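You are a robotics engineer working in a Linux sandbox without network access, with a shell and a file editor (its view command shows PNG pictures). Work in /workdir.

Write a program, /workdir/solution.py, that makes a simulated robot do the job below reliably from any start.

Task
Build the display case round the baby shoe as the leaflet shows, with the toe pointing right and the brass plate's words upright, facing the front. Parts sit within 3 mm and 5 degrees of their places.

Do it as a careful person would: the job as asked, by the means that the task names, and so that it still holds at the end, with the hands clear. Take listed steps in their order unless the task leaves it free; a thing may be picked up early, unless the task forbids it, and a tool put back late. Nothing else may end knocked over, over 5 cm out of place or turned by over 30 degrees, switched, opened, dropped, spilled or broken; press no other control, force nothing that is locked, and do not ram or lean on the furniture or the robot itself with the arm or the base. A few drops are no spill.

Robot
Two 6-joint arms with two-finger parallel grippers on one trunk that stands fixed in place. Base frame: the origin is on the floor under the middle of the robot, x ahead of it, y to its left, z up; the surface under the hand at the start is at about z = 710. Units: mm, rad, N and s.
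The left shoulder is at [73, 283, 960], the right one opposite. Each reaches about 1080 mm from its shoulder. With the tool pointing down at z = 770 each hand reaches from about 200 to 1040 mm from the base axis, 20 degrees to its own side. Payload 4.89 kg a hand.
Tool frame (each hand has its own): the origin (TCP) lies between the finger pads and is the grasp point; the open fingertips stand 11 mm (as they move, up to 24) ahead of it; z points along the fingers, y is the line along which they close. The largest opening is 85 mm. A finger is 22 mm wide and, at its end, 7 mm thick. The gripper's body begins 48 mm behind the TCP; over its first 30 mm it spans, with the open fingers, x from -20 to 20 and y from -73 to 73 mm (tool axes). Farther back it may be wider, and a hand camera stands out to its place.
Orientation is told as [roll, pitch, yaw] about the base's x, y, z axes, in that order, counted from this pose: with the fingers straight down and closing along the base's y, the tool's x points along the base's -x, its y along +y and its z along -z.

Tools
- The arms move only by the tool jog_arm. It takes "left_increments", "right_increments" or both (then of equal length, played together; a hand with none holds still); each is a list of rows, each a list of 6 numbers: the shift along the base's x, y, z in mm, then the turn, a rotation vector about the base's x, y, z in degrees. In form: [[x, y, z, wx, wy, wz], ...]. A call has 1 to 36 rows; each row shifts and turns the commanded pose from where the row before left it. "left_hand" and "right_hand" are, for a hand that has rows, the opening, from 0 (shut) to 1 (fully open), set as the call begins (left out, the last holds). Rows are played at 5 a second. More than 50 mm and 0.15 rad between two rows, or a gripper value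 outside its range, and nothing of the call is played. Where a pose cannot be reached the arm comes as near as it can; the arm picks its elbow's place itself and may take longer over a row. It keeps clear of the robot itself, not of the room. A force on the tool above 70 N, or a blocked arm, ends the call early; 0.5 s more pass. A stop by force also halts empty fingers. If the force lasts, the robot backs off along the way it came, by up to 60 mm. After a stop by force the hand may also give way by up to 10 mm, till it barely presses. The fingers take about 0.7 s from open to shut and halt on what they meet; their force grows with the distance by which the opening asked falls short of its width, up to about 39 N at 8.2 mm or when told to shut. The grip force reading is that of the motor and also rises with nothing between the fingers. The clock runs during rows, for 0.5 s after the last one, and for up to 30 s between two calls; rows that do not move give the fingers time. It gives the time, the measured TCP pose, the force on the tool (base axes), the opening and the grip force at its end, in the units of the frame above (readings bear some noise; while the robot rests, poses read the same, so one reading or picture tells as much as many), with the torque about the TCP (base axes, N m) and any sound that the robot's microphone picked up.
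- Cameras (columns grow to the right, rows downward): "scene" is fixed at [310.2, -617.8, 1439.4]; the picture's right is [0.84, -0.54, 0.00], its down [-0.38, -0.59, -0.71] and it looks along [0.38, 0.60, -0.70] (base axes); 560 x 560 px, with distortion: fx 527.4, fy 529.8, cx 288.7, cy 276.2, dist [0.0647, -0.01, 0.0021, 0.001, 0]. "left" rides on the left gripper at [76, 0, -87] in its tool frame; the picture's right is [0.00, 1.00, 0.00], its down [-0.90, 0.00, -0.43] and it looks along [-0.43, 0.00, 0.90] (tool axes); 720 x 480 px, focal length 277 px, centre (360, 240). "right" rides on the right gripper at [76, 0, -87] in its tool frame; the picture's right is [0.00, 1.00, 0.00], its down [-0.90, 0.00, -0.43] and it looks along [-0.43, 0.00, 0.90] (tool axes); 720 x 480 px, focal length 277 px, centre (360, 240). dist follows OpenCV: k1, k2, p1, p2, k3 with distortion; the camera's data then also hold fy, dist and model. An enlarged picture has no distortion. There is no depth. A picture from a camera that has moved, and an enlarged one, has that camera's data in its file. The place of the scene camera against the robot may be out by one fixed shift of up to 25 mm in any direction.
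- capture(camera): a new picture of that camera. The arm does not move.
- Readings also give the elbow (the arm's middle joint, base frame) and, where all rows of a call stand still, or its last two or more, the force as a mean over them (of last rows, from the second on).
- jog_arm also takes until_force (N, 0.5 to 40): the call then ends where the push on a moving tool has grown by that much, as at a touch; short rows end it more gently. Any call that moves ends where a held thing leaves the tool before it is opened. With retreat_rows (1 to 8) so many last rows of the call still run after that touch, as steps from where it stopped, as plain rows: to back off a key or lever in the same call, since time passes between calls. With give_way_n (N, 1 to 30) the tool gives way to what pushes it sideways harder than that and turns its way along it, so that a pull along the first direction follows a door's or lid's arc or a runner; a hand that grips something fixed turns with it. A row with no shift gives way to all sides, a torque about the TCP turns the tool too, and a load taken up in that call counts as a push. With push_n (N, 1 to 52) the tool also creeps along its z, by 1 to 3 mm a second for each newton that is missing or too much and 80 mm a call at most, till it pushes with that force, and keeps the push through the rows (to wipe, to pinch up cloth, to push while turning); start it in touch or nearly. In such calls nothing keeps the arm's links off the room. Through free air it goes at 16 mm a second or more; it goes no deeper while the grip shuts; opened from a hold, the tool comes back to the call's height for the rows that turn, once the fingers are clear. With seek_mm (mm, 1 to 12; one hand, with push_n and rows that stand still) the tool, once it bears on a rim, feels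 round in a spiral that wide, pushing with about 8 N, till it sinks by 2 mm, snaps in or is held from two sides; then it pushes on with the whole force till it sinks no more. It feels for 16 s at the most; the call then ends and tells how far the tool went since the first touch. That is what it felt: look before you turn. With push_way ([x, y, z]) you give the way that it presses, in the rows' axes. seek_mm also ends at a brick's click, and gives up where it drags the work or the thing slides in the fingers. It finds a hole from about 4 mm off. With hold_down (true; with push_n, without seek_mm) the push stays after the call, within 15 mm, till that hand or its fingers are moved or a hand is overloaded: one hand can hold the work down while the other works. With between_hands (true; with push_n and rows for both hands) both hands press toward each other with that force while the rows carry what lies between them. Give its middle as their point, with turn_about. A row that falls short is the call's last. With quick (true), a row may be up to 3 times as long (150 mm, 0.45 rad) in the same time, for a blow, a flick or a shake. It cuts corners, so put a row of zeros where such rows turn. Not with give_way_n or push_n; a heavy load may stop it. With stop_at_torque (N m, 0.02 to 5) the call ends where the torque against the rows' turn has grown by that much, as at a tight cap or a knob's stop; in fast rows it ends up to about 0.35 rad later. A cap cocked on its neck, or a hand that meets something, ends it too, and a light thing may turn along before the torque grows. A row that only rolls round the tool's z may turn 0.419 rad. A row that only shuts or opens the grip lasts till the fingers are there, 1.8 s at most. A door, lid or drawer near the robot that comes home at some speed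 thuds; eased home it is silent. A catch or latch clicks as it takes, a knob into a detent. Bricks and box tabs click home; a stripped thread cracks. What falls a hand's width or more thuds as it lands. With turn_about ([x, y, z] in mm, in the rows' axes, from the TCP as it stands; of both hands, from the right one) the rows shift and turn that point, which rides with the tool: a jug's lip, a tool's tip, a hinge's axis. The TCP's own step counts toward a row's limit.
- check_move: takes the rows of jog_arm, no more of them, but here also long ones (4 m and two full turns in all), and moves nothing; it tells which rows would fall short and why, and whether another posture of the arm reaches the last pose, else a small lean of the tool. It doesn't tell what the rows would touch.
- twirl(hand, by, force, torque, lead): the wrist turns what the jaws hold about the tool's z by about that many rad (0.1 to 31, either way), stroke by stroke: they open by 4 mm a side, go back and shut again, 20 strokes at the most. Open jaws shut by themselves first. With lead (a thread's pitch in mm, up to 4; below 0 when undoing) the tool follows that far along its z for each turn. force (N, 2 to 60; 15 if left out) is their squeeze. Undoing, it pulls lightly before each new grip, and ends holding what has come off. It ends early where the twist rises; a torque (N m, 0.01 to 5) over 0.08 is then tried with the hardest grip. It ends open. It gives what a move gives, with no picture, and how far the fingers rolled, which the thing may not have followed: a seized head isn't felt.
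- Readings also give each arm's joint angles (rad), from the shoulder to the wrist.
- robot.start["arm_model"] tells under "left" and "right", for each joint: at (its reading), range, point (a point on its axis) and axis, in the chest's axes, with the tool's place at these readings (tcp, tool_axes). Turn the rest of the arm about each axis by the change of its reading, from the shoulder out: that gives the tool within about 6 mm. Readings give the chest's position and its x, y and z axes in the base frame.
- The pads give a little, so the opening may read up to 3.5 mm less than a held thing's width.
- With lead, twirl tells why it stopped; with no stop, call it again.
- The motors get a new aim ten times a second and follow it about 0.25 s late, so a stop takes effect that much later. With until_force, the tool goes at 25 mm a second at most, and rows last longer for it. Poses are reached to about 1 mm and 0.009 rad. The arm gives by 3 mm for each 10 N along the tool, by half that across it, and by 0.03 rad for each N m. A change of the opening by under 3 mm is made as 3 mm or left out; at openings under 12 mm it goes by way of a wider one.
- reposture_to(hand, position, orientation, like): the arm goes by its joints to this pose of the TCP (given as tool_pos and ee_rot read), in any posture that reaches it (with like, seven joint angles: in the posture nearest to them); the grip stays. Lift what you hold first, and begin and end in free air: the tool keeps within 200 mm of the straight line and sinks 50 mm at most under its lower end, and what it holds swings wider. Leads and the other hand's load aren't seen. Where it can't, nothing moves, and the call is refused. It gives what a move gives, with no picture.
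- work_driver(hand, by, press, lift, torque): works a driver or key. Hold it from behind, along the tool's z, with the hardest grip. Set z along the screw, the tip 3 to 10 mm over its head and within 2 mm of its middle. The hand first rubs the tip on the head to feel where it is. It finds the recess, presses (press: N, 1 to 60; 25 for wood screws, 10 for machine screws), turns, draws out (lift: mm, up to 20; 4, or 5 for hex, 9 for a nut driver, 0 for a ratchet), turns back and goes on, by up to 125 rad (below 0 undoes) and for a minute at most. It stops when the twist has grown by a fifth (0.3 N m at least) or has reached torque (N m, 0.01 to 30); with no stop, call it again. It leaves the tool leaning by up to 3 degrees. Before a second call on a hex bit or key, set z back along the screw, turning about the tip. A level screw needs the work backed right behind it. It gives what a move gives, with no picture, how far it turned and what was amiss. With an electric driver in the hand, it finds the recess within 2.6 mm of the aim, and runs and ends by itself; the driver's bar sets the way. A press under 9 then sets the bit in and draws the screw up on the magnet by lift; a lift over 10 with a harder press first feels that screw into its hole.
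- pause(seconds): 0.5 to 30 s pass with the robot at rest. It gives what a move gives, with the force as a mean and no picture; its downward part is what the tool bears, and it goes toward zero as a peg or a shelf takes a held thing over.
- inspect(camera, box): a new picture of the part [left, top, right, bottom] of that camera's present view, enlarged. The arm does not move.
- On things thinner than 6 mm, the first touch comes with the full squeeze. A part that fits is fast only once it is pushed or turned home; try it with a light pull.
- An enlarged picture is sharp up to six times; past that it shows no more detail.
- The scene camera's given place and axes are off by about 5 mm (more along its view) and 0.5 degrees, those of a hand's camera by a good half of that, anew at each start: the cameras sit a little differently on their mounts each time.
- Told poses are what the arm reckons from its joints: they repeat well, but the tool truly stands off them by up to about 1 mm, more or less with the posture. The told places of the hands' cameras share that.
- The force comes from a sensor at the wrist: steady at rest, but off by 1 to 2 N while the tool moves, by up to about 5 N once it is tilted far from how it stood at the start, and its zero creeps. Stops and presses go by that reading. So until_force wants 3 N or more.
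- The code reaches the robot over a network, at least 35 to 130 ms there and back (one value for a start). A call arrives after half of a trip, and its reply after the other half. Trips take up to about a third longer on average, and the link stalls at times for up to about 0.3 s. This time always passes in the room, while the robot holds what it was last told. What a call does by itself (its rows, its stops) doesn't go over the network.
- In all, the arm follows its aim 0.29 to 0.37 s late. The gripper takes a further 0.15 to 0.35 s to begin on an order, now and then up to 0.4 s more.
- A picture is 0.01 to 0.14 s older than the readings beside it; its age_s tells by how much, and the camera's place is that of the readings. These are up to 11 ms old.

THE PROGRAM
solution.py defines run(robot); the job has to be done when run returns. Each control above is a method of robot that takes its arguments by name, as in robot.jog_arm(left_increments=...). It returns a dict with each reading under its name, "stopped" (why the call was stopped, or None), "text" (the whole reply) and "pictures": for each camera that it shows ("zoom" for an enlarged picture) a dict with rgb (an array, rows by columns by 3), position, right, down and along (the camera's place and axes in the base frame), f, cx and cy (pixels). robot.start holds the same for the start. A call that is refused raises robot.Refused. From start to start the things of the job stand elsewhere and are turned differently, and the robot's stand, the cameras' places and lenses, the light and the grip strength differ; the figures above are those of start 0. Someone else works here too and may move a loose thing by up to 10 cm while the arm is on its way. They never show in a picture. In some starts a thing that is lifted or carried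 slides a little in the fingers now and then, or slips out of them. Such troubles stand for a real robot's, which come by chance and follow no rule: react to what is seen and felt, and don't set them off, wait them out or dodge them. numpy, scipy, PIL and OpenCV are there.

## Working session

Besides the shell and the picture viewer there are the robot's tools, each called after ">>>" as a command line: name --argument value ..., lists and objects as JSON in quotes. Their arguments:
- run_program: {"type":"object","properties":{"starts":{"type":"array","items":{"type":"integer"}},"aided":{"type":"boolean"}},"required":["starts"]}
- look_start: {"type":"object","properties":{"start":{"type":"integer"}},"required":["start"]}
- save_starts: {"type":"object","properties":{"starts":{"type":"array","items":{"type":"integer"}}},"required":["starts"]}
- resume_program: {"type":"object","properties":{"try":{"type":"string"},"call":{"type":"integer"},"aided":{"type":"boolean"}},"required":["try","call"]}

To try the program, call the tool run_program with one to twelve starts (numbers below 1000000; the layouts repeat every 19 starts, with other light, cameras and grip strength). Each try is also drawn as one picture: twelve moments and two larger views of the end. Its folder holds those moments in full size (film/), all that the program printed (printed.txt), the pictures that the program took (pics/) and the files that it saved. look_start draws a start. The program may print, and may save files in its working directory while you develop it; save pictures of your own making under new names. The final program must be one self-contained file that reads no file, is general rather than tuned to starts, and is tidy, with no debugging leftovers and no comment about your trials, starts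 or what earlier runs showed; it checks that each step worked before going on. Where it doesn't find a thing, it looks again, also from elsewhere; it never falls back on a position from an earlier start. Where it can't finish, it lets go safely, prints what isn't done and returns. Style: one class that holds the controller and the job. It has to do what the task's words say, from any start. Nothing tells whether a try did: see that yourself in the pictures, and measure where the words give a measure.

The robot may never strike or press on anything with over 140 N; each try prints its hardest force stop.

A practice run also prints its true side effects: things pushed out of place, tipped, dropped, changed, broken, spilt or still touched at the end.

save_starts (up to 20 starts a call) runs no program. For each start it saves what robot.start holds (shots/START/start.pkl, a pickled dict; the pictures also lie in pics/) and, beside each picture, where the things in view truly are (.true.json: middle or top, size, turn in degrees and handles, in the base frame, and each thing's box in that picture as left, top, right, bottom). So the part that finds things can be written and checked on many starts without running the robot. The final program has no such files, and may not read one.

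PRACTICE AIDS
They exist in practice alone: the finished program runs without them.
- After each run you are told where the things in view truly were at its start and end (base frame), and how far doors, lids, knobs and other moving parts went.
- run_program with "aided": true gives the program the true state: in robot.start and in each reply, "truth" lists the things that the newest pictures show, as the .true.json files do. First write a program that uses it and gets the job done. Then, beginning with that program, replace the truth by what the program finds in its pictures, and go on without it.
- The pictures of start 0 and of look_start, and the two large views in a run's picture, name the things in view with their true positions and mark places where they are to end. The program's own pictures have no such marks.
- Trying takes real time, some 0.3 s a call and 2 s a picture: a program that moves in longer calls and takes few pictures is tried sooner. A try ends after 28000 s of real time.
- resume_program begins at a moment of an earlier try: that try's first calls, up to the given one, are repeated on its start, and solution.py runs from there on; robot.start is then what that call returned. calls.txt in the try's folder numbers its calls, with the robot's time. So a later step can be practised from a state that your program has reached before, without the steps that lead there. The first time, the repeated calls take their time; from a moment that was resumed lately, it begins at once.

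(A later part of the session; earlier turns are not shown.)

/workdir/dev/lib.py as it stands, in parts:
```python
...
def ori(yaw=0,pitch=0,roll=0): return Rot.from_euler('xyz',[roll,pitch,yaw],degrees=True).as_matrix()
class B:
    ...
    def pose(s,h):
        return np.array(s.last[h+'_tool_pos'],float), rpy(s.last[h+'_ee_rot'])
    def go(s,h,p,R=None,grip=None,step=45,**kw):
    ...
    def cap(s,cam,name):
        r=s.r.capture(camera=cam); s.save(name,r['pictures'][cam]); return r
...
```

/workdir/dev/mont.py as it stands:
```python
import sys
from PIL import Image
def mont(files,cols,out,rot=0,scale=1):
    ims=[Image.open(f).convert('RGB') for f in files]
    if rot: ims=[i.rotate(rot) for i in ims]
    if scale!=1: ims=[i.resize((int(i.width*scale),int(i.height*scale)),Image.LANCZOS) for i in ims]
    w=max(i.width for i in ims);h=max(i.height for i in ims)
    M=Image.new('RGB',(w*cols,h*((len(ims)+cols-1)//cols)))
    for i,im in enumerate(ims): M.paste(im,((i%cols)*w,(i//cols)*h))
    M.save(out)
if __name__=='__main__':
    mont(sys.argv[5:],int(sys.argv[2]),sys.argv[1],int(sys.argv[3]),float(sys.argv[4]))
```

```bash
cd /workdir; cat dev/lib.py > solution.py; cat >> solution.py <<'E'
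def chk(b,h,p,R):
    p0,Ra=b.pose(h)
    d=np.array(p,float)-p0; w=Rot.from_matrix(R@Ra.T).as_rotvec()
    r=b.r.check_move(**{h+'_increments':[list(d)+list(np.degrees(w))]})
    print('CHK',h,p,r['text'].replace('\n',' | '),[k for k in r])
def tr(r,names):
    for t in r['truth']['things'] if isinstance(r['truth'],dict) else r['truth']:
        if t['name'] in names: print('   ',t)
def run(robot):
    b=B(robot)
    for x in (940,960,970,980,990,1013):
        chk(b,'left',[x,247,810],ori(-90))
    chk(b,'left',[1013,247,810],ori(-90,-40))
    chk(b,'left',[800,247,810],ori(90,0))
    b.go('right',[800,-120,950],ori(0))
    r=b.cap('right','a'); tr(r,['stone plinth'])
    b.go('right',[875,0,800],ori(0),grip=0)
    b.go('right',[875,0,744],ori(0))
    for k in range(3):
        r=b.go('right',np.array(b.last['right_tool_pos'])+[-12,0,0],ori(0),step=2,until_force=30)
        print(r['text'].split('right_tool_pos')[1].replace('\n',' | '))
    b.go('right',np.array(b.last['right_tool_pos'])+[10,0,0],ori(0))
    b.go('right',np.array(b.last['right_tool_pos'])+[0,0,100],ori(0))
    b.go('right',[800,-120,950],ori(0))
    r=b.cap('right','a'); tr(r,['stone plinth'])
    b.go('left',[880,210,900],ori(0),grip=0)
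    b.go('left',[875,200,800],ori(0))
    r=b.go('left',[875,200,720],ori(0),step=3,until_force=5)
    print(r['text'])
    b.go('left',np.array(b.last['left_tool_pos'])+[0,0,3],ori(0))
    for k in range(3):
        r=b.go('left',np.array(b.last['left_tool_pos'])+[-12,0,0],ori(0),step=2,until_force=25)
    b.go('left',np.array(b.last['left_tool_pos'])+[10,0,0],ori(0))
    b.go('left',np.array(b.last['left_tool_pos'])+[0,0,200],ori(0))
    r=b.cap('left','b'); tr(r,['pane board'])
E
```

```text
(no output)
```

>>> run_program --starts '[0]' --aided true

```text
start 0: the program ran to its end; ended at 37 s after 29 calls; force stops 0; side effects: none; picture: runs/005_start0/film.png
truly, at the start (base frame, mm): stone plinth middle [769.0, 0.0, 727.0], turned -89.0 degrees; felt pad middle [586.0, 251.0, 727.0], turned -89.0 degrees; baby shoe middle [595.0, -200.0, 743.0], turned 103.0 degrees; corner post middle [653.0, 377.0, 768.0], turned -89.0 degrees; corner post middle [654.0, 317.0, 768.0], turned -89.0 degrees; corner post middle [655.0, 257.0, 768.0], turned -89.0 degrees; corner post middle [656.0, 197.0, 768.0], turned -89.0 degrees; back panel middle [820.0, 310.0, 767.0], turned -89.0 degrees; long pane middle [770.0, 309.0, 767.0], turned -89.0 degrees; short pane middle [719.0, 348.0, 767.0], turned -89.0 degrees; short pane middle [721.0, 228.0, 767.0], turned -89.0 degrees; case lid middle [762.0, -261.0, 741.0], turned -80.0 degrees; brass plate middle [581.0, -363.0, 734.0], turned -80.0 degrees; pane board middle [695.0, 288.0, 722.0], turned -89.0 degrees; black tin lid middle [782.0, 477.0, 727.0], turned -100.0 degrees; black polish tin middle [782.0, 477.0, 719.0], turned -100.0 degrees
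truly, at the end (base frame, mm): stone plinth middle [753.0, 0.0, 727.0], turned -90.0 degrees; baby shoe middle [595.0, -200.0, 743.0], turned 103.0 degrees; corner post middle [639.0, 202.0, 768.0], turned -91.0 degrees; back panel middle [807.0, 309.0, 767.0], turned -91.0 degrees; long pane middle [757.0, 310.0, 767.0], turned -91.0 degrees; short pane middle [707.0, 351.0, 767.0], turned -91.0 degrees; short pane middle [705.0, 231.0, 767.0], turned -91.0 degrees; case lid middle [762.0, -261.0, 741.0], turned -80.0 degrees; brass plate middle [581.0, -363.0, 734.0], turned -80.0 degrees; display case leaflet middle [1003.0, -156.0, 843.0], turned -90.0 degrees; sticker middle [940.0, 102.0, 710.0], turned -80.0 degrees; yellow toothbrush middle [983.0, 218.0, 718.0], turned 21.0 degrees; pane board middle [681.0, 292.0, 722.0], turned -91.0 degrees; case lid board middle [683.0, -275.0, 722.0], turned -80.0 degrees; black tin lid middle [782.0, 477.0, 727.0], turned -100.0 degrees; black polish tin middle [782.0, 477.0, 719.0], turned -100.0 degrees
: [[1.0, 0.0, -0.0002], [0.0, 1.0, 0.0], [0.0002, 0.0, 1.0]]
go right [ 8.536e+02 -6.000e-01  7.456e+02] -> [848.7, 0.0, 744.2] [-0.003, 0.012, -0.002] [-0.3, 0.2, -0.5] 0.0 None
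go right [848.7   0.  844.2] -> [849.0, 0.1, 844.0] [0.0, 0.0, -0.002] [-0.5, -0.4, -0.6] 0.0 None
go right [ 800 -120  950] -> [800.1, -119.9, 950.5] [-0.005, 0.0, 0.009] [0.0, 0.6, -0.3] 0.0 None
    {'name': 'stone plinth', 'centre': [753.0, 0.0, 727.0], 'size': [224.0, 160.0, 34.0], 'yaw': -90.0, 'tilt': 0, 'foot_top_z': [710.0, 744.0]}
go left [880 210 900] -> [880.2, 211.5, 900.8] [-0.002, 0.0, 0.002] [-0.3, 0.1, -0.1] 0.0 None
go left [875 200 800] -> [875.1, 199.5, 799.5] [0.006, 0.002, 0.002] [-0.2, 0.4, -0.2] 0.0 None
go left [875 200 720] -> [874.7, 199.8, 734.4] [0.006, 0.0, 0.002] [-0.2, 0.0, 0.9] 0.0 stopped in row 25 (left hand): the force on the tool changed by as much as was asked; the commanded pose now lies on the row's line, as far along as the tool got
time_s: 26.5
left_tool_pos: [874.7, 199.8, 734.4]
left_ee_rot: [0.006, 0.0, 0.002]
left_contact_force: [-0.2, 0.0, 0.9]
left_ft_torque: [0.01, -0.07, 0.03]
left_grip_width: 0.0
left_gripper_force: 31.4
left_joint angles: [0.106, 1.114, 0.0, 0.911, 2.023, 1.576, 0.108]
left_elbow: [438.0, 373.0, 1147.9]
right_tool_pos: [800.2, -120.0, 949.6]
right_ee_rot: [-0.005, 0.002, 0.009]
right_contact_force: [-0.2, 0.0, 0.0]
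right_ft_torque: [-0.01, 0.0, 0.02]
right_grip_width: 0.0
right_gripper_force: 31.7
right_joint angles: [0.218, 0.791, 0.0, 0.953, 1.74, 1.576, 0.209]
right_elbow: [353.0, -348.1, 1258.9]
left joints allow a turn about the tool's z of: [3.142, -2.967]
chest position: [-0.2, 0.0, 960.0]
chest axes: [[1.0, 0.0, 0.0], [0.0, 1.0, 0.0], [0.0, 0.0, 1.0]]
stopped in row 25 (left hand): the force on the tool changed by as much as was asked; the commanded pose now lies on the row's line, as far along as the tool got
go left [874.7 199.8 737.4] -> [874.6, 199.7, 737.2] [-0.007, 0.0, -0.007] [0.3, -0.4, 0.3] 0.0 None
go left [862.6 199.7 737.2] -> [862.6, 199.0, 736.3] [-0.005, 0.0, 0.004] [0.7, 0.4, 0.4] 0.0 None
go left [850.6 199.  736.3] -> [851.6, 199.0, 737.5] [0.007, 0.0, 0.003] [2.9, -0.3, 0.7] 0.0 None
go left [839.6 199.  737.5] -> [839.2, 198.8, 737.2] [-0.002, 0.002, -0.004] [3.3, -0.4, 0.5] 0.0 None
go left [849.2 198.8 737.2] -> [848.7, 198.9, 736.6] [-0.002, 0.003, -0.004] [-0.2, -0.7, 0.1] 0.0 None
go left [848.7 198.9 936.6] -> [848.5, 198.8, 937.1] [-0.002, 0.0, 0.005] [0.5, 0.2, -0.5] 0.0 None
```

```bash
cd /workdir; head -c 9000 runs/005_start0/printed.txt
```

```text
CHK left [940, 247, 810] every row is in reach ['stopped', 'text', 'every row is in reach', 'truth', 'pictures']
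CHK left [960, 247, 810] every row is in reach ['stopped', 'text', 'every row is in reach', 'truth', 'pictures']
CHK left [970, 247, 810] left hand would fall short: row 1 (row 1: joint 3 at its end (1 is at the shoulder); short by 4.0 mm and 0.017 rad; no clear posture reaches the last pose from here; it does with the tool turned by [0.0, -0.262, 0.0] rad about the base axes) ['stopped', 'text', 'left hand would fall short', 'truth', 'pictures']
CHK left [980, 247, 810] left hand would fall short: row 1 (row 1: joint 3 at its end (1 is at the shoulder); short by 18.0 mm and 0.07 rad; no clear posture reaches the last pose from here; it does with the tool turned by [0.0, -0.524, 0.0] rad about the base axes) ['stopped', 'text', 'left hand would fall short', 'truth', 'pictures']
CHK left [990, 247, 810] left hand would fall short: row 1 (row 1: joint 3 at its end (1 is at the shoulder); short by 30.0 mm and 0.105 rad; no clear posture reaches the last pose from here; it does with the tool turned by [0.0, -0.524, 0.0] rad about the base axes) ['stopped', 'text', 'left hand would fall short', 'truth', 'pictures']
CHK left [1013, 247, 810] left hand would fall short: row 1 (row 1: joint 3 at its end (1 is at the shoulder); short by 60.0 mm and 0.209 rad; no clear posture reaches the last pose from here; it does with the tool turned by [0.0, -0.524, 0.0] rad about the base axes) ['stopped', 'text', 'left hand would fall short', 'truth', 'pictures']
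CHK left [1013, 247, 810] left hand would fall short: row 1 (row 1: joint 3 at its end (1 is at the shoulder); short by 26.0 mm and 0.087 rad; no clear posture reaches the last pose from here; it does with the tool turned by [0.0, -0.401, 0.332] rad about the base axes) ['stopped', 'text', 'left hand would fall short', 'truth', 'pictures']
CHK left [800, 247, 810] every row is in reach ['stopped', 'text', 'every row is in reach', 'truth', 'pictures']
go right [ 800 -120  950] -> [799.8, -120.2, 950.7] [0.002, 0.005, 0.0] [-0.6, -0.2, 0.0] 85.2 None
    {'name': 'stone plinth', 'centre': [769.0, 0.0, 727.0], 'size': [224.0, 160.0, 34.0], 'yaw': -89.0, 'tilt': 0, 'foot_top_z': [710.0, 744.0]}
go right [875   0 800] -> [875.2, -0.1, 800.0] [-0.003, -0.007, 0.0] [0.1, -0.3, 0.2] 0.0 None
go right [875   0 744] -> [875.3, -0.0, 743.9] [0.004, 0.0, 0.0] [-0.1, -0.3, 0.2] 0.0 None
go right [863.3   0.  743.9] -> [863.0, 0.7, 743.6] [-0.005, 0.003, 0.0] [0.1, -0.2, 0.2] 0.0 None
: [863.0, 0.7, 743.6] | right_ee_rot: [-0.005, 0.003, 0.0] | right_contact_force: [0.1, -0.2, 0.2] | right_ft_torque: [0.03, 0.02, 0.01] | right_grip_width: 0.0 | right_gripper_force: 31.5 | right_joint angles: [0.335, 1.332, 0.0, 0.431, 1.759, 1.574, 0.335] | right_elbow: [448.1, -278.0, 1060.9] | right joints allow a turn about the tool's z of: [2.618, -3.316] | chest position: [-0.2, 0.0, 960.0] | chest axes: [[1.0, 0.0, 0.0], [0.0, 1.0, 0.0], [0.0, 0.0, 1.0]]
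go right [8.510e+02 7.000e-01 7.436e+02] -> [855.2, -1.0, 745.2] [0.003, -0.012, 0.0] [12.0, -0.5, 0.0] 0.0 None
: [855.2, -1.0, 745.2] | right_ee_rot: [0.003, -0.012, 0.0] | right_contact_force: [12.0, -0.5, 0.0] | right_ft_torque: [-0.02, -0.13, 0.0] | right_grip_width: 0.0 | right_gripper_force: 28.6 | right_joint angles: [0.335, 1.272, 0.0, 0.555, 1.84, 1.571, 0.337] | right_elbow: [441.1, -280.1, 1085.1] | right joints allow a turn about the tool's z of: [2.618, -3.316] | chest position: [0.0, 0.0, 960.0] | chest axes: [[1.0, 0.0, -0.0002], [0.0, 1.0, 0.0], [0.0002, 0.0, 1.0]]
go right [843.2  -1.  745.2] -> [843.6, -0.6, 745.6] [0.007, -0.003, -0.001] [11.6, -0.1, 0.4] 0.0 None
: [843.6, -0.6, 745.6] | right_ee_rot: [0.007, -0.003, -0.001] | right_contact_force: [11.6, -0.1, 0.4] | right_ft_torque: [0.03, -0.13, 0.03] | right_grip_width: 0.0 | right_gripper_force: 28.9 | right_joint angles: [0.339, 1.236, 0.0, 0.627, 1.869, 1.566, 0.34] | right_elbow: [435.9, -280.0, 1100.0] | right joints allow a turn about the tool's z of: [2.618, -3.316] | chest position: [0.0, 0.0, 960.0] | chest axes: [[1.0, 0.0, -0.0002], [0.0, 1.0, 0.0], [0.0002, 0.0, 1.0]]
go right [ 8.536e+02 -6.000e-01  7.456e+02] -> [848.7, 0.0, 744.2] [-0.003, 0.012, -0.002] [-0.3, 0.2, -0.5] 0.0 None
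go right [848.7   0.  844.2] -> [849.0, 0.1, 844.0] [0.0, 0.0, -0.002] [-0.5, -0.4, -0.6] 0.0 None
go right [ 800 -120  950] -> [800.1, -119.9, 950.5] [-0.005, 0.0, 0.009] [0.0, 0.6, -0.3] 0.0 None
    {'name': 'stone plinth', 'centre': [753.0, 0.0, 727.0], 'size': [224.0, 160.0, 34.0], 'yaw': -90.0, 'tilt': 0, 'foot_top_z': [710.0, 744.0]}
go left [880 210 900] -> [880.2, 211.5, 900.8] [-0.002, 0.0, 0.002] [-0.3, 0.1, -0.1] 0.0 None
go left [875 200 800] -> [875.1, 199.5, 799.5] [0.006, 0.002, 0.002] [-0.2, 0.4, -0.2] 0.0 None
go left [875 200 720] -> [874.7, 199.8, 734.4] [0.006, 0.0, 0.002] [-0.2, 0.0, 0.9] 0.0 stopped in row 25 (left hand): the force on the tool changed by as much as was asked; the commanded pose now lies on the row's line, as far along as the tool got
time_s: 26.5
left_tool_pos: [874.7, 199.8, 734.4]
left_ee_rot: [0.006, 0.0, 0.002]
left_contact_force: [-0.2, 0.0, 0.9]
left_ft_torque: [0.01, -0.07, 0.03]
left_grip_width: 0.0
left_gripper_force: 31.4
left_joint angles: [0.106, 1.114, 0.0, 0.911, 2.023, 1.576, 0.108]
left_elbow: [438.0, 373.0, 1147.9]
right_tool_pos: [800.2, -120.0, 949.6]
right_ee_rot: [-0.005, 0.002, 0.009]
right_contact_force: [-0.2, 0.0, 0.0]
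right_ft_torque: [-0.01, 0.0, 0.02]
right_grip_width: 0.0
right_gripper_force: 31.7
right_joint angles: [0.218, 0.791, 0.0, 0.953, 1.74, 1.576, 0.209]
right_elbow: [353.0, -348.1, 1258.9]
left joints allow a turn about the tool's z of: [3.142, -2.967]
chest position: [-0.2, 0.0, 960.0]
chest axes: [[1.0, 0.0, 0.0], [0.0, 1.0, 0.0], [0.0, 0.0, 1.0]]
stopped in row 25 (left hand): the force on the tool changed by as much as was asked; the commanded pose now lies on the row's line, as far along as the tool got
go left [874.7 199.8 737.4] -> [874.6, 199.7, 737.2] [-0.007, 0.0, -0.007] [0.3, -0.4, 0.3] 0.0 None
go left [862.6 199.7 737.2] -> [862.6, 199.0, 736.3] [-0.005, 0.0, 0.004] [0.7, 0.4, 0.4] 0.0 None
go left [850.6 199.  736.3] -> [851.6, 199.0, 737.5] [0.007, 0.0, 0.003] [2.9, -0.3, 0.7] 0.0 None
go left [839.6 199.  737.5] -> [839.2, 198.8, 737.2] [-0.002, 0.002, -0.004] [3.3, -0.4, 0.5] 0.0 None
go left [849.2 198.8 737.2] -> [848.7, 198.9, 736.6] [-0.002, 0.003, -0.004] [-0.2, -0.7, 0.1] 0.0 None
go left [848.7 198.9 936.6] -> [848.5, 198.8, 937.1] [-0.002, 0.0, 0.005] [0.5, 0.2, -0.5] 0.0 None
```

```bash
cd /workdir; cat dev/lib.py > solution.py; cat >> solution.py <<'E'
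def st(r,h):
    return ' '.join(str(r[h+k]) for k in ('_tool_pos','_ee_rot','_joint angles'))
def camrot(b,h):
    p=b.r.capture(camera=h)['pictures'][h]
    return str(p['position'])+str(p['right'])+str(p['along'])
def run(robot):
    b=B(robot); h='left'
    b.go(h,[650,100,950],ori(0))
    def jog(rows,tag,cam=False):
        r=robot.jog_arm(left_increments=rows); b.last=r
        print(tag,r['time_s'],st(r,h),camrot(b,h) if cam else '')
    for k in range(3): jog([[0]*6],'zero',True)
    r=robot.pause(seconds=2); print('pause',st(r,h),camrot(b,h))
    for k in range(6): jog([[0.3,0,0,0,0,0]],'+x.3')
    for k in range(6): jog([[-0.3,0,0,0,0,0]],'-x.3')
    for k in range(6): jog([[0,0,0,0,0.15,0]],'+ry')
    for k in range(6): jog([[0,0,0,0,-0.15,0]],'-ry')
    for k in range(6): jog([[0,0,-5,0,0,0]],'-z5')
    for k in range(4): jog([[0,0,-2,0,0,0]]*5,'-z2x5')
    for k in range(4): jog([[0,0,2,0,0,0]]*5+[[0]*6]*2,'+z2x5')
E
```

```text
(no output)
```

>>> run_program --starts '[0]'

```text
start 0: the program ran to its end; ended at 53 s after 47 calls; force stops 0; side effects: none; picture: runs/006_start0/film.png
truly, at the start (base frame, mm): stone plinth middle [769.0, 0.0, 727.0], turned -89.0 degrees; felt pad middle [586.0, 251.0, 727.0], turned -89.0 degrees; baby shoe middle [595.0, -200.0, 743.0], turned 103.0 degrees; corner post middle [653.0, 377.0, 768.0], turned -89.0 degrees; corner post middle [654.0, 317.0, 768.0], turned -89.0 degrees; corner post middle [655.0, 257.0, 768.0], turned -89.0 degrees; corner post middle [656.0, 197.0, 768.0], turned -89.0 degrees; back panel middle [820.0, 310.0, 767.0], turned -89.0 degrees; long pane middle [770.0, 309.0, 767.0], turned -89.0 degrees; short pane middle [719.0, 348.0, 767.0], turned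 -89.0 degrees; short pane middle [721.0, 228.0, 767.0], turned -89.0 degrees; case lid middle [762.0, -261.0, 741.0], turned -80.0 degrees; brass plate middle [581.0, -363.0, 734.0], turned -80.0 degrees; pane board middle [695.0, 288.0, 722.0], turned -89.0 degrees; black tin lid middle [782.0, 477.0, 727.0], turned -100.0 degrees; black polish tin middle [782.0, 477.0, 719.0], turned -100.0 degrees
truly, at the end (base frame, mm): stone plinth middle [769.0, 0.0, 727.0], turned -89.0 degrees; felt pad middle [586.0, 251.0, 727.0], turned -89.0 degrees; baby shoe middle [595.0, -200.0, 743.0], turned 103.0 degrees; corner post middle [653.0, 377.0, 768.0], turned -89.0 degrees; corner post middle [654.0, 317.0, 768.0], turned -89.0 degrees; corner post middle [655.0, 257.0, 768.0], turned -89.0 degrees; corner post middle [656.0, 197.0, 768.0], turned -89.0 degrees; back panel middle [820.0, 310.0, 767.0], turned -89.0 degrees; long pane middle [770.0, 309.0, 767.0], turned -89.0 degrees; short pane middle [719.0, 348.0, 767.0], turned -89.0 degrees; short pane middle [721.0, 228.0, 767.0], turned -89.0 degrees; case lid middle [762.0, -261.0, 741.0], turned -80.0 degrees; brass plate middle [581.0, -363.0, 734.0], turned -80.0 degrees; pane board middle [695.0, 288.0, 722.0], turned -89.0 degrees; sticker middle [940.0, 102.0, 710.0], turned -80.0 degrees; left desk drawer middle [636.0, 337.0, 615.0], slid to 0.0 (shut 0.0, open 260.0)
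truly, parts that move: left desk drawer slides from 0 (shut) to 260 (open) mm: 0 at the start, 0 to 0 on the way, 0 at the end
ry 21.5 [649.6, 100.1, 949.5] [0.004, 0.007, 0.0] [0.297, 0.476, 0.0, 1.473, 1.944, 1.573, 0.297] 
+ry 22.4 [649.6, 100.1, 949.5] [0.004, 0.007, 0.0] [0.297, 0.476, 0.0, 1.473, 1.944, 1.573, 0.297] 
+ry 23.4 [649.6, 100.1, 949.6] [0.004, 0.007, 0.0] [0.297, 0.476, 0.0, 1.473, 1.944, 1.573, 0.297] 
+ry 24.4 [649.8, 100.1, 949.6] [0.002, 0.014, 0.0] [0.295, 0.48, 0.0, 1.468, 1.932, 1.567, 0.295] 
+ry 25.4 [649.7, 100.0, 949.7] [0.002, 0.014, 0.0] [0.295, 0.48, 0.0, 1.468, 1.934, 1.569, 0.295] 
-ry 26.3 [649.7, 100.0, 949.7] [0.002, 0.014, 0.0] [0.295, 0.48, 0.0, 1.468, 1.934, 1.569, 0.295] 
-ry 27.3 [649.7, 100.0, 949.7] [0.002, 0.014, 0.0] [0.295, 0.48, 0.0, 1.468, 1.934, 1.569, 0.295] 
-ry 28.2 [649.7, 100.0, 949.7] [0.002, 0.014, 0.0] [0.295, 0.48, 0.0, 1.468, 1.934, 1.569, 0.295] 
-ry 29.2 [649.6, 100.1, 949.6] [-0.004, 0.007, 0.0] [0.293, 0.475, 0.0, 1.477, 1.946, 1.566, 0.295] 
-ry 30.2 [649.6, 100.1, 949.7] [-0.004, 0.007, 0.0] [0.295, 0.475, 0.0, 1.477, 1.946, 1.566, 0.295] 
-ry 31.1 [649.5, 100.0, 949.7] [0.005, 0.001, 0.0] [0.297, 0.475, 0.0, 1.477, 1.95, 1.574, 0.297] 
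-z5 32.1 [649.8, 100.1, 944.7] [0.004, 0.001, 0.0] [0.297, 0.48, 0.0, 1.484, 1.96, 1.574, 0.297] 
-z5 33.1 [649.8, 100.1, 939.6] [0.004, 0.001, 0.0] [0.297, 0.483, 0.0, 1.491, 1.972, 1.574, 0.297] 
-z5 34.0 [649.4, 100.0, 934.2] [0.005, 0.001, 0.0] [0.297, 0.489, 0.0, 1.497, 1.983, 1.574, 0.297] 
-z5 35.0 [649.8, 100.0, 929.7] [0.004, 0.001, 0.0] [0.297, 0.494, 0.0, 1.503, 1.993, 1.574, 0.297] 
-z5 36.0 [649.8, 100.0, 924.4] [0.005, 0.001, 0.0] [0.297, 0.499, 0.0, 1.51, 2.005, 1.574, 0.297] 
-z5 37.0 [649.9, 99.9, 919.4] [0.005, 0.001, 0.0] [0.297, 0.504, 0.0, 1.515, 2.018, 1.574, 0.297] 
-z2x5 38.7 [650.0, 99.9, 909.9] [0.004, 0.001, 0.0] [0.297, 0.515, 0.0, 1.527, 2.039, 1.574, 0.297] 
-z2x5 40.5 [649.9, 100.0, 899.7] [0.004, 0.001, 0.0] [0.297, 0.525, 0.0, 1.538, 2.061, 1.574, 0.297] 
-z2x5 42.3 [649.9, 100.0, 890.2] [0.004, 0.001, 0.0] [0.297, 0.536, 0.0, 1.548, 2.082, 1.574, 0.298] 
-z2x5 44.0 [649.8, 99.9, 879.5] [0.005, 0.001, 0.0] [0.297, 0.55, 0.0, 1.559, 2.105, 1.574, 0.298] 
+z2x5 46.2 [650.0, 99.8, 889.6] [0.004, 0.001, 0.0] [0.298, 0.538, 0.0, 1.548, 2.082, 1.574, 0.298] 
+z2x5 48.4 [650.0, 99.8, 900.1] [0.004, 0.001, 0.0] [0.298, 0.525, 0.0, 1.538, 2.059, 1.574, 0.298] 
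+z2x5 50.5 [649.6, 99.7, 909.5] [0.004, 0.001, 0.0] [0.298, 0.515, 0.0, 1.527, 2.039, 1.574, 0.298] 
+z2x5 52.7 [650.0, 99.9, 919.5] [0.004, 0.001, 0.0] [0.298, 0.504, 0.0, 1.515, 2.016, 1.574, 0.298]
```

```bash
cd /workdir; cat $(ls -d runs/* | tail -1)/printed.txt | head -22
```

```text
go left [650 100 950] -> [649.8, 99.2, 949.1] [0.002, 0.0, 0.0] [0.2, 0.5, -0.1] 85.2 None
zero 3.0 [650.1, 99.9, 949.4] [-0.002, 0.0, 0.0] [0.295, 0.475, 0.0, 1.48, 1.957, 1.569, 0.297] [ 573.3   99.3 1035. ][ 5.e-04  1.e+00 -4.e-04][ 4.308e-01 -5.000e-04 -9.024e-01]
zero 4.0 [650.1, 99.9, 949.4] [-0.002, 0.0, 0.0] [0.295, 0.475, 0.0, 1.48, 1.957, 1.571, 0.297] [ 573.3   99.3 1035. ][ 5.e-04  1.e+00 -3.e-04][ 4.308e-01 -5.000e-04 -9.024e-01]
zero 5.1 [650.1, 99.9, 949.4] [-0.002, 0.0, 0.0] [0.295, 0.475, 0.0, 1.48, 1.957, 1.571, 0.297] [ 573.3   99.3 1035. ][ 6.e-04  1.e+00 -3.e-04][ 4.308e-01 -5.000e-04 -9.024e-01]
pause [650.1, 99.9, 949.4] [-0.002, 0.0, 0.0] [0.295, 0.475, 0.0, 1.48, 1.957, 1.571, 0.297] [ 573.3   99.3 1035. ][ 5.e-04  1.e+00 -3.e-04][ 4.307e-01 -5.000e-04 -9.024e-01]
+x.3 8.9 [650.1, 99.9, 949.4] [-0.002, 0.0, 0.0] [0.295, 0.475, 0.0, 1.48, 1.957, 1.571, 0.297] 
+x.3 9.9 [650.1, 99.9, 949.4] [-0.002, 0.0, 0.0] [0.295, 0.475, 0.0, 1.48, 1.957, 1.571, 0.297] 
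+x.3 10.8 [651.0, 100.0, 949.4] [-0.002, 0.0, 0.0] [0.295, 0.476, 0.0, 1.478, 1.955, 1.569, 0.295] 
+x.3 11.8 [650.9, 99.9, 949.5] [-0.002, 0.0, 0.0] [0.295, 0.476, 0.0, 1.478, 1.955, 1.571, 0.295] 
+x.3 12.8 [650.9, 99.9, 949.5] [-0.002, 0.0, 0.0] [0.295, 0.476, 0.0, 1.478, 1.955, 1.571, 0.295] 
+x.3 13.7 [652.0, 100.2, 949.1] [-0.002, 0.0, 0.0] [0.295, 0.478, 0.0, 1.475, 1.953, 1.569, 0.295] 
-x.3 14.7 [651.9, 100.1, 949.3] [-0.002, 0.0, 0.0] [0.295, 0.476, 0.0, 1.475, 1.953, 1.571, 0.295] 
-x.3 15.7 [651.9, 100.1, 949.3] [-0.002, 0.0, 0.0] [0.295, 0.478, 0.0, 1.475, 1.953, 1.571, 0.295] 
-x.3 16.6 [651.0, 100.7, 949.6] [-0.002, -0.002, 0.0] [0.295, 0.475, 0.0, 1.478, 1.955, 1.571, 0.295] 
-x.3 17.6 [651.0, 100.7, 949.6] [-0.002, 0.0, 0.0] [0.295, 0.475, 0.0, 1.478, 1.955, 1.571, 0.295] 
-x.3 18.6 [650.4, 99.8, 949.3] [-0.002, 0.0, 0.0] [0.297, 0.475, 0.0, 1.478, 1.955, 1.571, 0.297] 
-x.3 19.5 [650.5, 99.8, 949.4] [-0.002, 0.0, 0.0] [0.297, 0.475, 0.0, 1.478, 1.955, 1.571, 0.297] 
+ry 20.5 [650.5, 99.9, 949.3] [-0.002, 0.0, 0.0] [0.295, 0.475, 0.0, 1.478, 1.955, 1.571, 0.297] 
+ry 21.5 [649.6, 100.1, 949.5] [0.004, 0.007, 0.0] [0.297, 0.476, 0.0, 1.473, 1.944, 1.573, 0.297] 
+ry 22.4 [649.6, 100.1, 949.5] [0.004, 0.007, 0.0] [0.297, 0.476, 0.0, 1.473, 1.944, 1.573, 0.297] 
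+ry 23.4 [649.6, 100.1, 949.6] [0.004, 0.007, 0.0] [0.297, 0.476, 0.0, 1.473, 1.944, 1.573, 0.297] 
+ry 24.4 [649.8, 100.1, 949.6] [0.002, 0.014, 0.0] [0.295, 0.48, 0.0, 1.468, 1.932, 1.567, 0.295] 
```

```bash
cd /workdir; cat > dev/lib.py <<'E'
import numpy as np, pickle
from scipy.spatial.transform import Rotation as Rot
from PIL import Image
R0=np.diag([-1.,1.,-1.])
def rpy(r): return Rot.from_euler('xyz',r).as_matrix()
def ori(yaw=0,pitch=0,roll=0): return Rot.from_euler('xyz',[roll,pitch,yaw],degrees=True).as_matrix()
class B:
    def __init__(s,robot):
        s.r=robot; s.last=robot.start; s.n=0
        s.cmd={h:s.pose(h) for h in ('left','right')}
    def pose(s,h):
        return np.array(s.last[h+'_tool_pos'],float), rpy(s.last[h+'_ee_rot'])
    def go(s,h,p,R=None,grip=None,step=45,quiet=False,**kw):
        p0,Ra=s.cmd[h]
        if R is None: R=Ra
        d=np.array(p,float)-p0; w=Rot.from_matrix(R@Ra.T).as_rotvec()
        n=int(max(1,np.ceil(np.linalg.norm(d)/step),np.ceil(np.linalg.norm(w)/0.14)))
        rows=[list(d/n)+list(np.degrees(w)/n)]*n
        while rows:
            a={h+'_increments':rows[:36]}; rows=rows[36:]
            if grip is not None: a[h+'_hand']=grip
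            s.last=s.r.jog_arm(**a,**kw)
            if s.last['stopped']: break
        s.cmd[h]=(np.array(p,float),R)
        if s.last['stopped']:
            u=d/np.linalg.norm(d); s.cmd[h]=(p0+u*((s.pose(h)[0]-p0)@u),R)
        if not quiet: print('go',h,np.round(p,1),'->',s.last[h+'_tool_pos'],s.last[h+'_ee_rot'],s.last[h+'_contact_force'],s.last[h+'_grip_width'],s.last['stopped'])
        return s.last
    def rel(s,h,d,**kw): return s.go(h,s.cmd[h][0]+d,**kw)
    def save(s,name,pic,cam):
        Image.fromarray(pic['rgb']).save(name+'.png')
        d={k:v for k,v in pic.items() if k!='rgb'}
        if cam!='scene': d['tool']=s.pose(cam)
        pickle.dump(d,open(name+'.pkl','wb'))
    def cap(s,cam,name):
        r=s.r.capture(camera=cam); s.save(name,r['pictures'][cam],cam); s.pic=r['pictures'][cam]; return r
    def zoom(s,cam,box,name):
        r=s.r.inspect(camera=cam,box=[int(b) for b in box]); s.save(name,r['pictures']['zoom'],cam); return r
    def zat(s,cam,P,w,name):
        p,R=s.pose(cam); Rt=R@R0
        pic=dict(position=p+Rt@[76,0,-87],right=Rt[:,1],down=Rt@[-.902,0,-.431],along=Rt@[-.431,0,.902],f=277,cx=360,cy=240)
        u,v=proj(pic,P)
        x0=np.clip(u-w/2,0,720-w); y0=np.clip(v-w/3,0,480-w*2/3)
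        return s.zoom(cam,[x0,y0,x0+w,y0+w*2/3],name)
    def eye(s,h,P,dist,yaw,pitch,**kw):
        """camera looks at P from dist"""
        R=ori(yaw,pitch); Rt=R@R0
        c=np.array(P,float)-dist*(Rt@[-.431,0,.902]*0.97-0.24*(Rt@[-.902,0,-.431]))
        return s.go(h,c-Rt@[76,0,-87],R,**kw)
def proj(pic,P):
    d=np.asarray(P,float)-pic['position']
    z=d@pic['along']
    return np.stack([pic['cx']+pic['f']*(d@pic['right'])/z,pic['cy']+pic['f']*(d@pic['down'])/z],-1)
E
cat dev/lib.py > solution.py; cat >> solution.py <<'E'
def run(robot):
    b=B(robot); h='left'
    b.go('right',[500,-350,1000],ori(0),quiet=True)
    P=[769,0,740]
    for k,(yaw,pit,d) in enumerate([(0,5,260),(-50,5,260),(-90,0,260),(-90,-25,260),(0,-25,260),(50,-10,300)]):
        b.eye(h,P,d,yaw,pit,quiet=True)
        b.zat(h,P,330,f'pl{k}')
        if k in (0,3,4):
            b.zat(h,[731,88,740],120,f'pl{k}s'); b.zat(h,[700,0,740],120,f'pl{k}t')
    P=[655,257,818]
    for k,(yaw,pit,d) in enumerate([(0,12,170),(0,-25,200),(-90,-20,200)]):
        b.eye(h,P,d,yaw,pit,quiet=True)
        b.zat(h,P,120,f'po{k}'); b.zat(h,[655,257,770],240,f'po{k}w')
    b.go(h,[600,100,950],ori(0),quiet=True,grip=0.3)
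    b.go('right',[600,-200,900],ori(90,-60),quiet=True)
    b.zat('right',[580,100,1010],360,'grip_side')
    b.go(h,[600,100,950],ori(-90),quiet=True)
    b.zat('right',[600,100,1010],360,'grip_front')
    b.go(h,[600,350,1000],ori(0),quiet=True)
    b.go('right',[762,-261,860],ori(10),quiet=True,grip=0.6)
    b.zat('right',[762,-261,740],480,'lid0')
    b.go('right',[762,-261,763],quiet=True)
    b.rel('right',[0,0,0],grip=0)
    b.rel('right',[0,0,200],step=20)
    b.cap('right','lid_held')
    b.go('right',[650,-200,1000],ori(10,0,30),step=20)
    b.go(h,[650,120,870],ori(-90,-75))
    b.zat(h,[650,-200,980],300,'lid_under'); b.zat(h,[640+50,-110,1010],120,'lid_under2')
    b.go(h,[600,350,1000],ori(0),quiet=True)
    b.go('right',[762,-261,860],ori(10),step=20)
    b.go('right',[762,-261,780],step=20)
    b.go('right',[762,-261,750],step=3,until_force=5)
    b.rel('right',[0,0,0],grip=0.6)
    b.rel('right',[0,0,100])
    b.go('right',[850,0,840],ori(0,-15),grip=0,quiet=True)
    b.go('right',[866,0,743],quiet=True)
    b.go('right',[700,0,743],step=6)
    b.rel('right',[10,0,0]); b.rel('right',[0,0,150])
E
```

```text
(no output)
```

>>> run_program --starts '[0]'

```text
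start 0: the program ran to its end; ended at 90 s after 55 calls; force stops 0; side effects: none; picture: runs/007_start0/film.png
truly, at the start (base frame, mm): stone plinth middle [769.0, 0.0, 727.0], turned -89.0 degrees; felt pad middle [586.0, 251.0, 727.0], turned -89.0 degrees; baby shoe middle [595.0, -200.0, 743.0], turned 103.0 degrees; corner post middle [653.0, 377.0, 768.0], turned -89.0 degrees; corner post middle [654.0, 317.0, 768.0], turned -89.0 degrees; corner post middle [655.0, 257.0, 768.0], turned -89.0 degrees; corner post middle [656.0, 197.0, 768.0], turned -89.0 degrees; back panel middle [820.0, 310.0, 767.0], turned -89.0 degrees; long pane middle [770.0, 309.0, 767.0], turned -89.0 degrees; short pane middle [719.0, 348.0, 767.0], turned -89.0 degrees; short pane middle [721.0, 228.0, 767.0], turned -89.0 degrees; case lid middle [762.0, -261.0, 741.0], turned -80.0 degrees; brass plate middle [581.0, -363.0, 734.0], turned -80.0 degrees; pane board middle [695.0, 288.0, 722.0], turned -89.0 degrees; black tin lid middle [782.0, 477.0, 727.0], turned -100.0 degrees; black polish tin middle [782.0, 477.0, 719.0], turned -100.0 degrees
truly, at the end (base frame, mm): stone plinth middle [620.0, 1.0, 727.0], turned -90.0 degrees; felt pad middle [586.0, 251.0, 727.0], turned -89.0 degrees; baby shoe middle [595.0, -200.0, 743.0], turned 103.0 degrees; corner post middle [653.0, 377.0, 768.0], turned -89.0 degrees; corner post middle [654.0, 317.0, 768.0], turned -89.0 degrees; corner post middle [688.0, 257.0, 762.0], turned -89.0 degrees; corner post middle [656.0, 197.0, 768.0], turned -89.0 degrees; back panel middle [820.0, 310.0, 767.0], turned -89.0 degrees; long pane middle [770.0, 309.0, 767.0], turned -89.0 degrees; short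 pane middle [719.0, 348.0, 767.0], turned -89.0 degrees; short pane middle [725.0, 228.0, 767.0], turned -89.0 degrees; case lid middle [762.0, -262.0, 741.0], turned -80.0 degrees; brass plate middle [581.0, -363.0, 734.0], turned -80.0 degrees; pane board middle [695.0, 288.0, 722.0], turned -89.0 degrees; sticker middle [940.0, 102.0, 710.0], turned -80.0 degrees; case lid board middle [683.0, -275.0, 722.0], turned -80.0 degrees
truly, parts that move: left desk drawer slides from 0 (shut) to 260 (open) mm: 0 at the start, 0 to 0 on the way, 0 at the end; right desk drawer slides from 0 (shut) to 260 (open) mm: 0 at the start, 0 to 0 on the way, 0 at the end
go right [ 762. -261.  763.] -> [762.1, -261.7, 763.7] [-0.002, -0.002, 0.176] [-0.8, -0.2, 1.4] 24.0 None
go right [ 762. -261.  963.] -> [761.9, -261.8, 963.3] [-0.002, -0.002, 0.176] [0.5, -0.2, -2.1] 24.0 None
go right [ 650 -200 1000] -> [650.4, -200.3, 1000.9] [0.525, -0.001, 0.171] [1.4, -1.1, -1.5] 24.0 None
go left [650 120 870] -> [650.1, 119.2, 869.4] [-0.009, -1.307, -1.559] [0.9, 0.8, 2.7] 26.0 None
go right [ 762 -261  860] -> [762.3, -261.6, 861.2] [0.007, -0.001, 0.176] [0.1, -0.2, -2.2] 24.0 None
go right [ 762 -261  780] -> [762.2, -262.6, 780.6] [0.002, -0.007, 0.176] [0.3, -0.6, -1.9] 24.0 None
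go right [ 762 -261  750] -> [762.2, -262.2, 763.8] [0.002, -0.007, 0.176] [0.2, -1.0, 0.0] 24.0 stopped in row 9 (right hand): the force on the tool changed by as much as was asked; the commanded pose now lies on the row's line, as far along as the tool got
go right [ 762.  -261.   763.8] -> [762.2, -262.2, 763.8] [0.002, -0.007, 0.176] [0.0, -0.4, -0.4] 50.8 None
go right [ 762.  -261.   863.8] -> [762.1, -262.0, 863.4] [0.002, -0.007, 0.176] [-0.2, -0.5, -0.8] 50.8 None
go right [700   0 743] -> [706.6, -1.6, 747.5] [0.005, -0.281, -0.004] [15.3, -2.2, 4.1] 0.0 None
go right [710.   0. 743.] -> [711.2, -1.3, 742.9] [0.003, -0.264, 0.0] [-0.3, -1.0, -0.2] 0.0 None
go right [710.   0. 893.] -> [711.3, -1.3, 893.5] [0.003, -0.265, 0.0] [0.3, -1.3, -0.7] 0.0 None
```

```bash
cd /workdir; R=runs/007_start0; python3 dev/mont.py dev/a.png 3 0 0.8 $R/po0.png $R/po1w.png $R/po2w.png $R/grip_side.png $R/grip_front.png $R/lid_held.png $R/lid_under.png $R/lid_under2.png $R/pl3.png
```

```text
(no output)
```

View /workdir/dev/a.png

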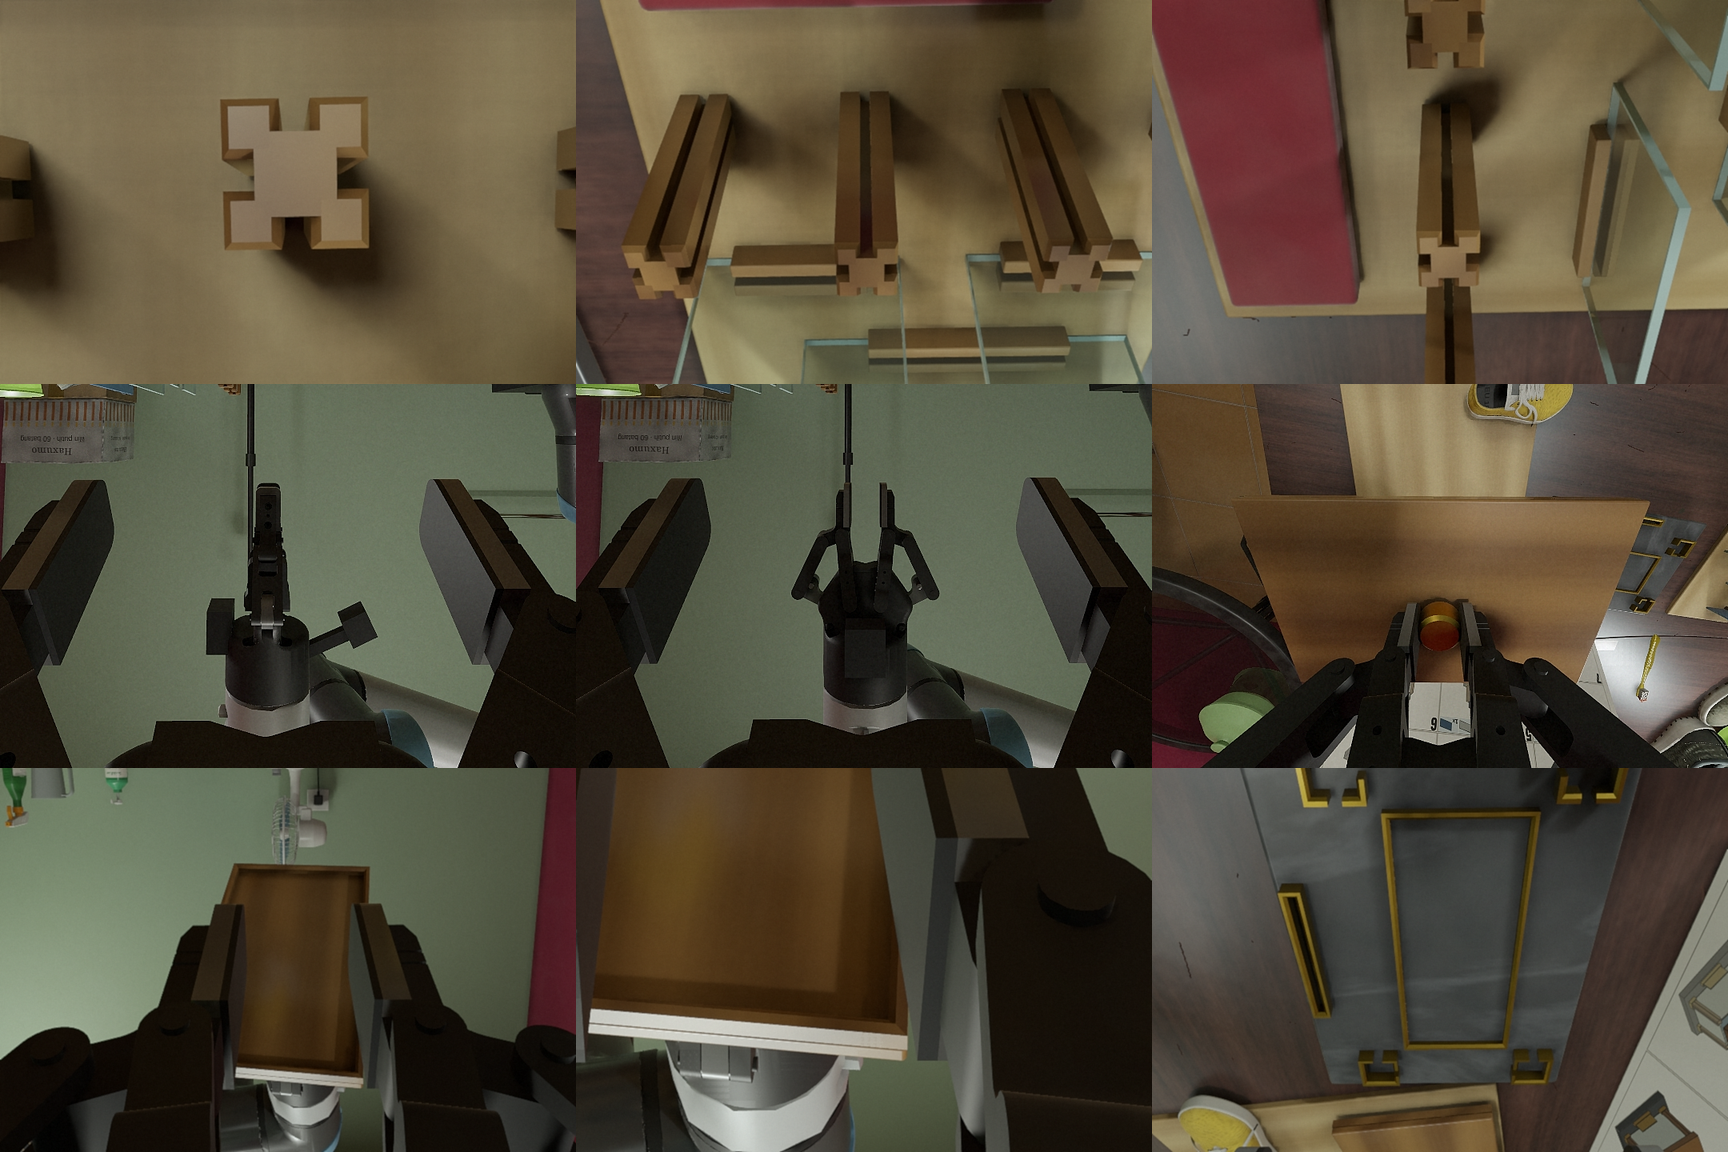

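```bash
cd /workdir; cat > dev/util.py <<'E'
import numpy as np, pickle, json, cv2
from PIL import Image
from scipy.spatial.transform import Rotation as Rot
def load(path):
    import os
    if os.path.exists(path+'.pkl'): d=pickle.load(open(path+'.pkl','rb'))
    else: d=json.load(open(path+'.json'))
    d['rgb']=np.array(Image.open(path+'.png').convert('RGB'))
    for k in ('position','right','down','along'): d[k]=np.array(d[k],float)
    return d
def proj(pic,P):
    d=np.asarray(P,float)-pic['position']; z=d@pic['along']
    return np.stack([pic['cx']+pic['f']*(d@pic['right'])/z,pic['cy']+pic['f']*(d@pic['down'])/z],-1)
def ortho(pic,c,yaw,z,hx,hy,s):
    """rows: +x up, cols: -y right"""
    xs=np.arange(hx,-hx,-1/s); ys=np.arange(hy,-hy,-1/s)
    X,Y=np.meshgrid(xs,ys,indexing='ij'); a=np.radians(yaw)
    P=np.stack([c[0]+X*np.cos(a)-Y*np.sin(a),c[1]+X*np.sin(a)+Y*np.cos(a),0*X+z],-1)
    uv=proj(pic,P).astype(np.float32)
    return cv2.remap(pic['rgb'],uv[...,0],uv[...,1],cv2.INTER_CUBIC)
def grid(im,hx,hy,s,step=5):
    im=im.copy()
    for x in np.arange(-hx//step*step+step,hx,step):
        r=int((hx-x)*s); cv2.line(im,(0,r),(12,r),(0,255,255),1); cv2.putText(im,str(int(x)),(14,r+4),0,0.4,(0,255,255))
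    for y in np.arange(-hy//step*step+step,hy,step):
        c=int((hy-y)*s); cv2.line(im,(c,0),(c,12),(0,255,255),1); cv2.putText(im,str(int(y)),(c-8,24),0,0.4,(0,255,255))
    return im
E
python3 - <<'E'
import sys; sys.path.insert(0,'/workdir/dev')
from util import *
R='/workdir/runs/007_start0/'
a=grid(ortho(load(R+'pl0'),[769,0],1,744,90,120,5),90,120,5,10)
b=grid(ortho(load(R+'po0'),[655,257],1,818,15,15,15),15,15,15,2)
c=grid(ortho(load(R+'pl0s'),[731,88],1,744,15,15,15)[:],15,15,15,2)
Image.fromarray(np.hstack([a,np.vstack([b,c])])).save('/workdir/dev/a.png')
import glob
for i in range(8):
    s=pickle.load(open(f'/workdir/shots/{i}/start.pkl','rb'))
    for h in ('left','right'):
        p=s['pictures'][h]; Rt=Rot.from_euler('xyz',s[h+'_ee_rot']).as_matrix()@np.diag([-1,1,-1.])
        print(i,h,np.round(Rt.T@(p['position']-s[h+'_tool_pos']),1),np.round(Rt.T@p['along'],3),np.round(Rt.T@p['right'],3),p['f'],p['cx'],p['cy'])
E
```

```text
0 left [ 76.6  -0.6 -85.8] [-0.429  0.001  0.903] [-0.     1.    -0.002] 277.1 360.0 240.0
0 right [ 74.5  -1.8 -87.1] [-0.43   0.001  0.903] [-0.001  1.    -0.001] 277.1 360.0 240.0
1 left [ 76.8  -0.6 -85.7] [-0.43   0.     0.903] [-0.001  1.    -0.001] 277.1 360.0 240.0
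1 right [ 74.5  -1.6 -86.8] [-0.43  -0.     0.903] [-0.001  1.    -0.   ] 277.1 360.0 240.0
2 left [ 76.6  -0.9 -85.5] [-0.43  -0.001  0.903] [0.    1.    0.002] 277.1 360.0 240.0
2 right [ 74.7  -1.7 -87. ] [-0.429 -0.001  0.903] [0.    1.    0.001] 277.1 360.0 240.0
3 left [ 76.7  -0.6 -85.8] [-0.428 -0.001  0.904] [0.001 1.    0.002] 277.1 360.0 240.0
3 right [ 74.6  -1.5 -86.8] [-0.428 -0.002  0.904] [-0.     1.     0.002] 277.1 360.0 240.0
4 left [ 76.7  -0.7 -85.5] [-0.429  0.001  0.903] [ 0.002  1.    -0.   ] 277.1 360.0 240.0
4 right [ 76.3  -1.6 -86. ] [-0.43  -0.     0.903] [0.001 1.    0.001] 277.1 360.0 240.0
5 left [ 76.7  -0.9 -85.6] [-0.43  -0.002  0.903] [-0.001  1.     0.002] 277.1 360.0 240.0
5 right [ 74.3  -1.8 -87.1] [-0.429 -0.002  0.903] [-0.002  1.     0.001] 277.1 360.0 240.0
6 left [ 76.5  -0.6 -85.6] [-0.431 -0.     0.902] [-0.001  1.    -0.   ] 277.1 360.0 240.0
6 right [ 74.3  -1.9 -86.6] [-0.431  0.001  0.902] [-0.     1.    -0.002] 277.1 360.0 240.0
7 left [ 76.5  -0.6 -85.3] [-0.429  0.     0.903] [-0.  1. -0.] 277.1 360.0 240.0
7 right [ 74.7  -1.7 -87. ] [-0.43   0.     0.903] [-0.001  1.    -0.001] 277.1 360.0 240.0
```

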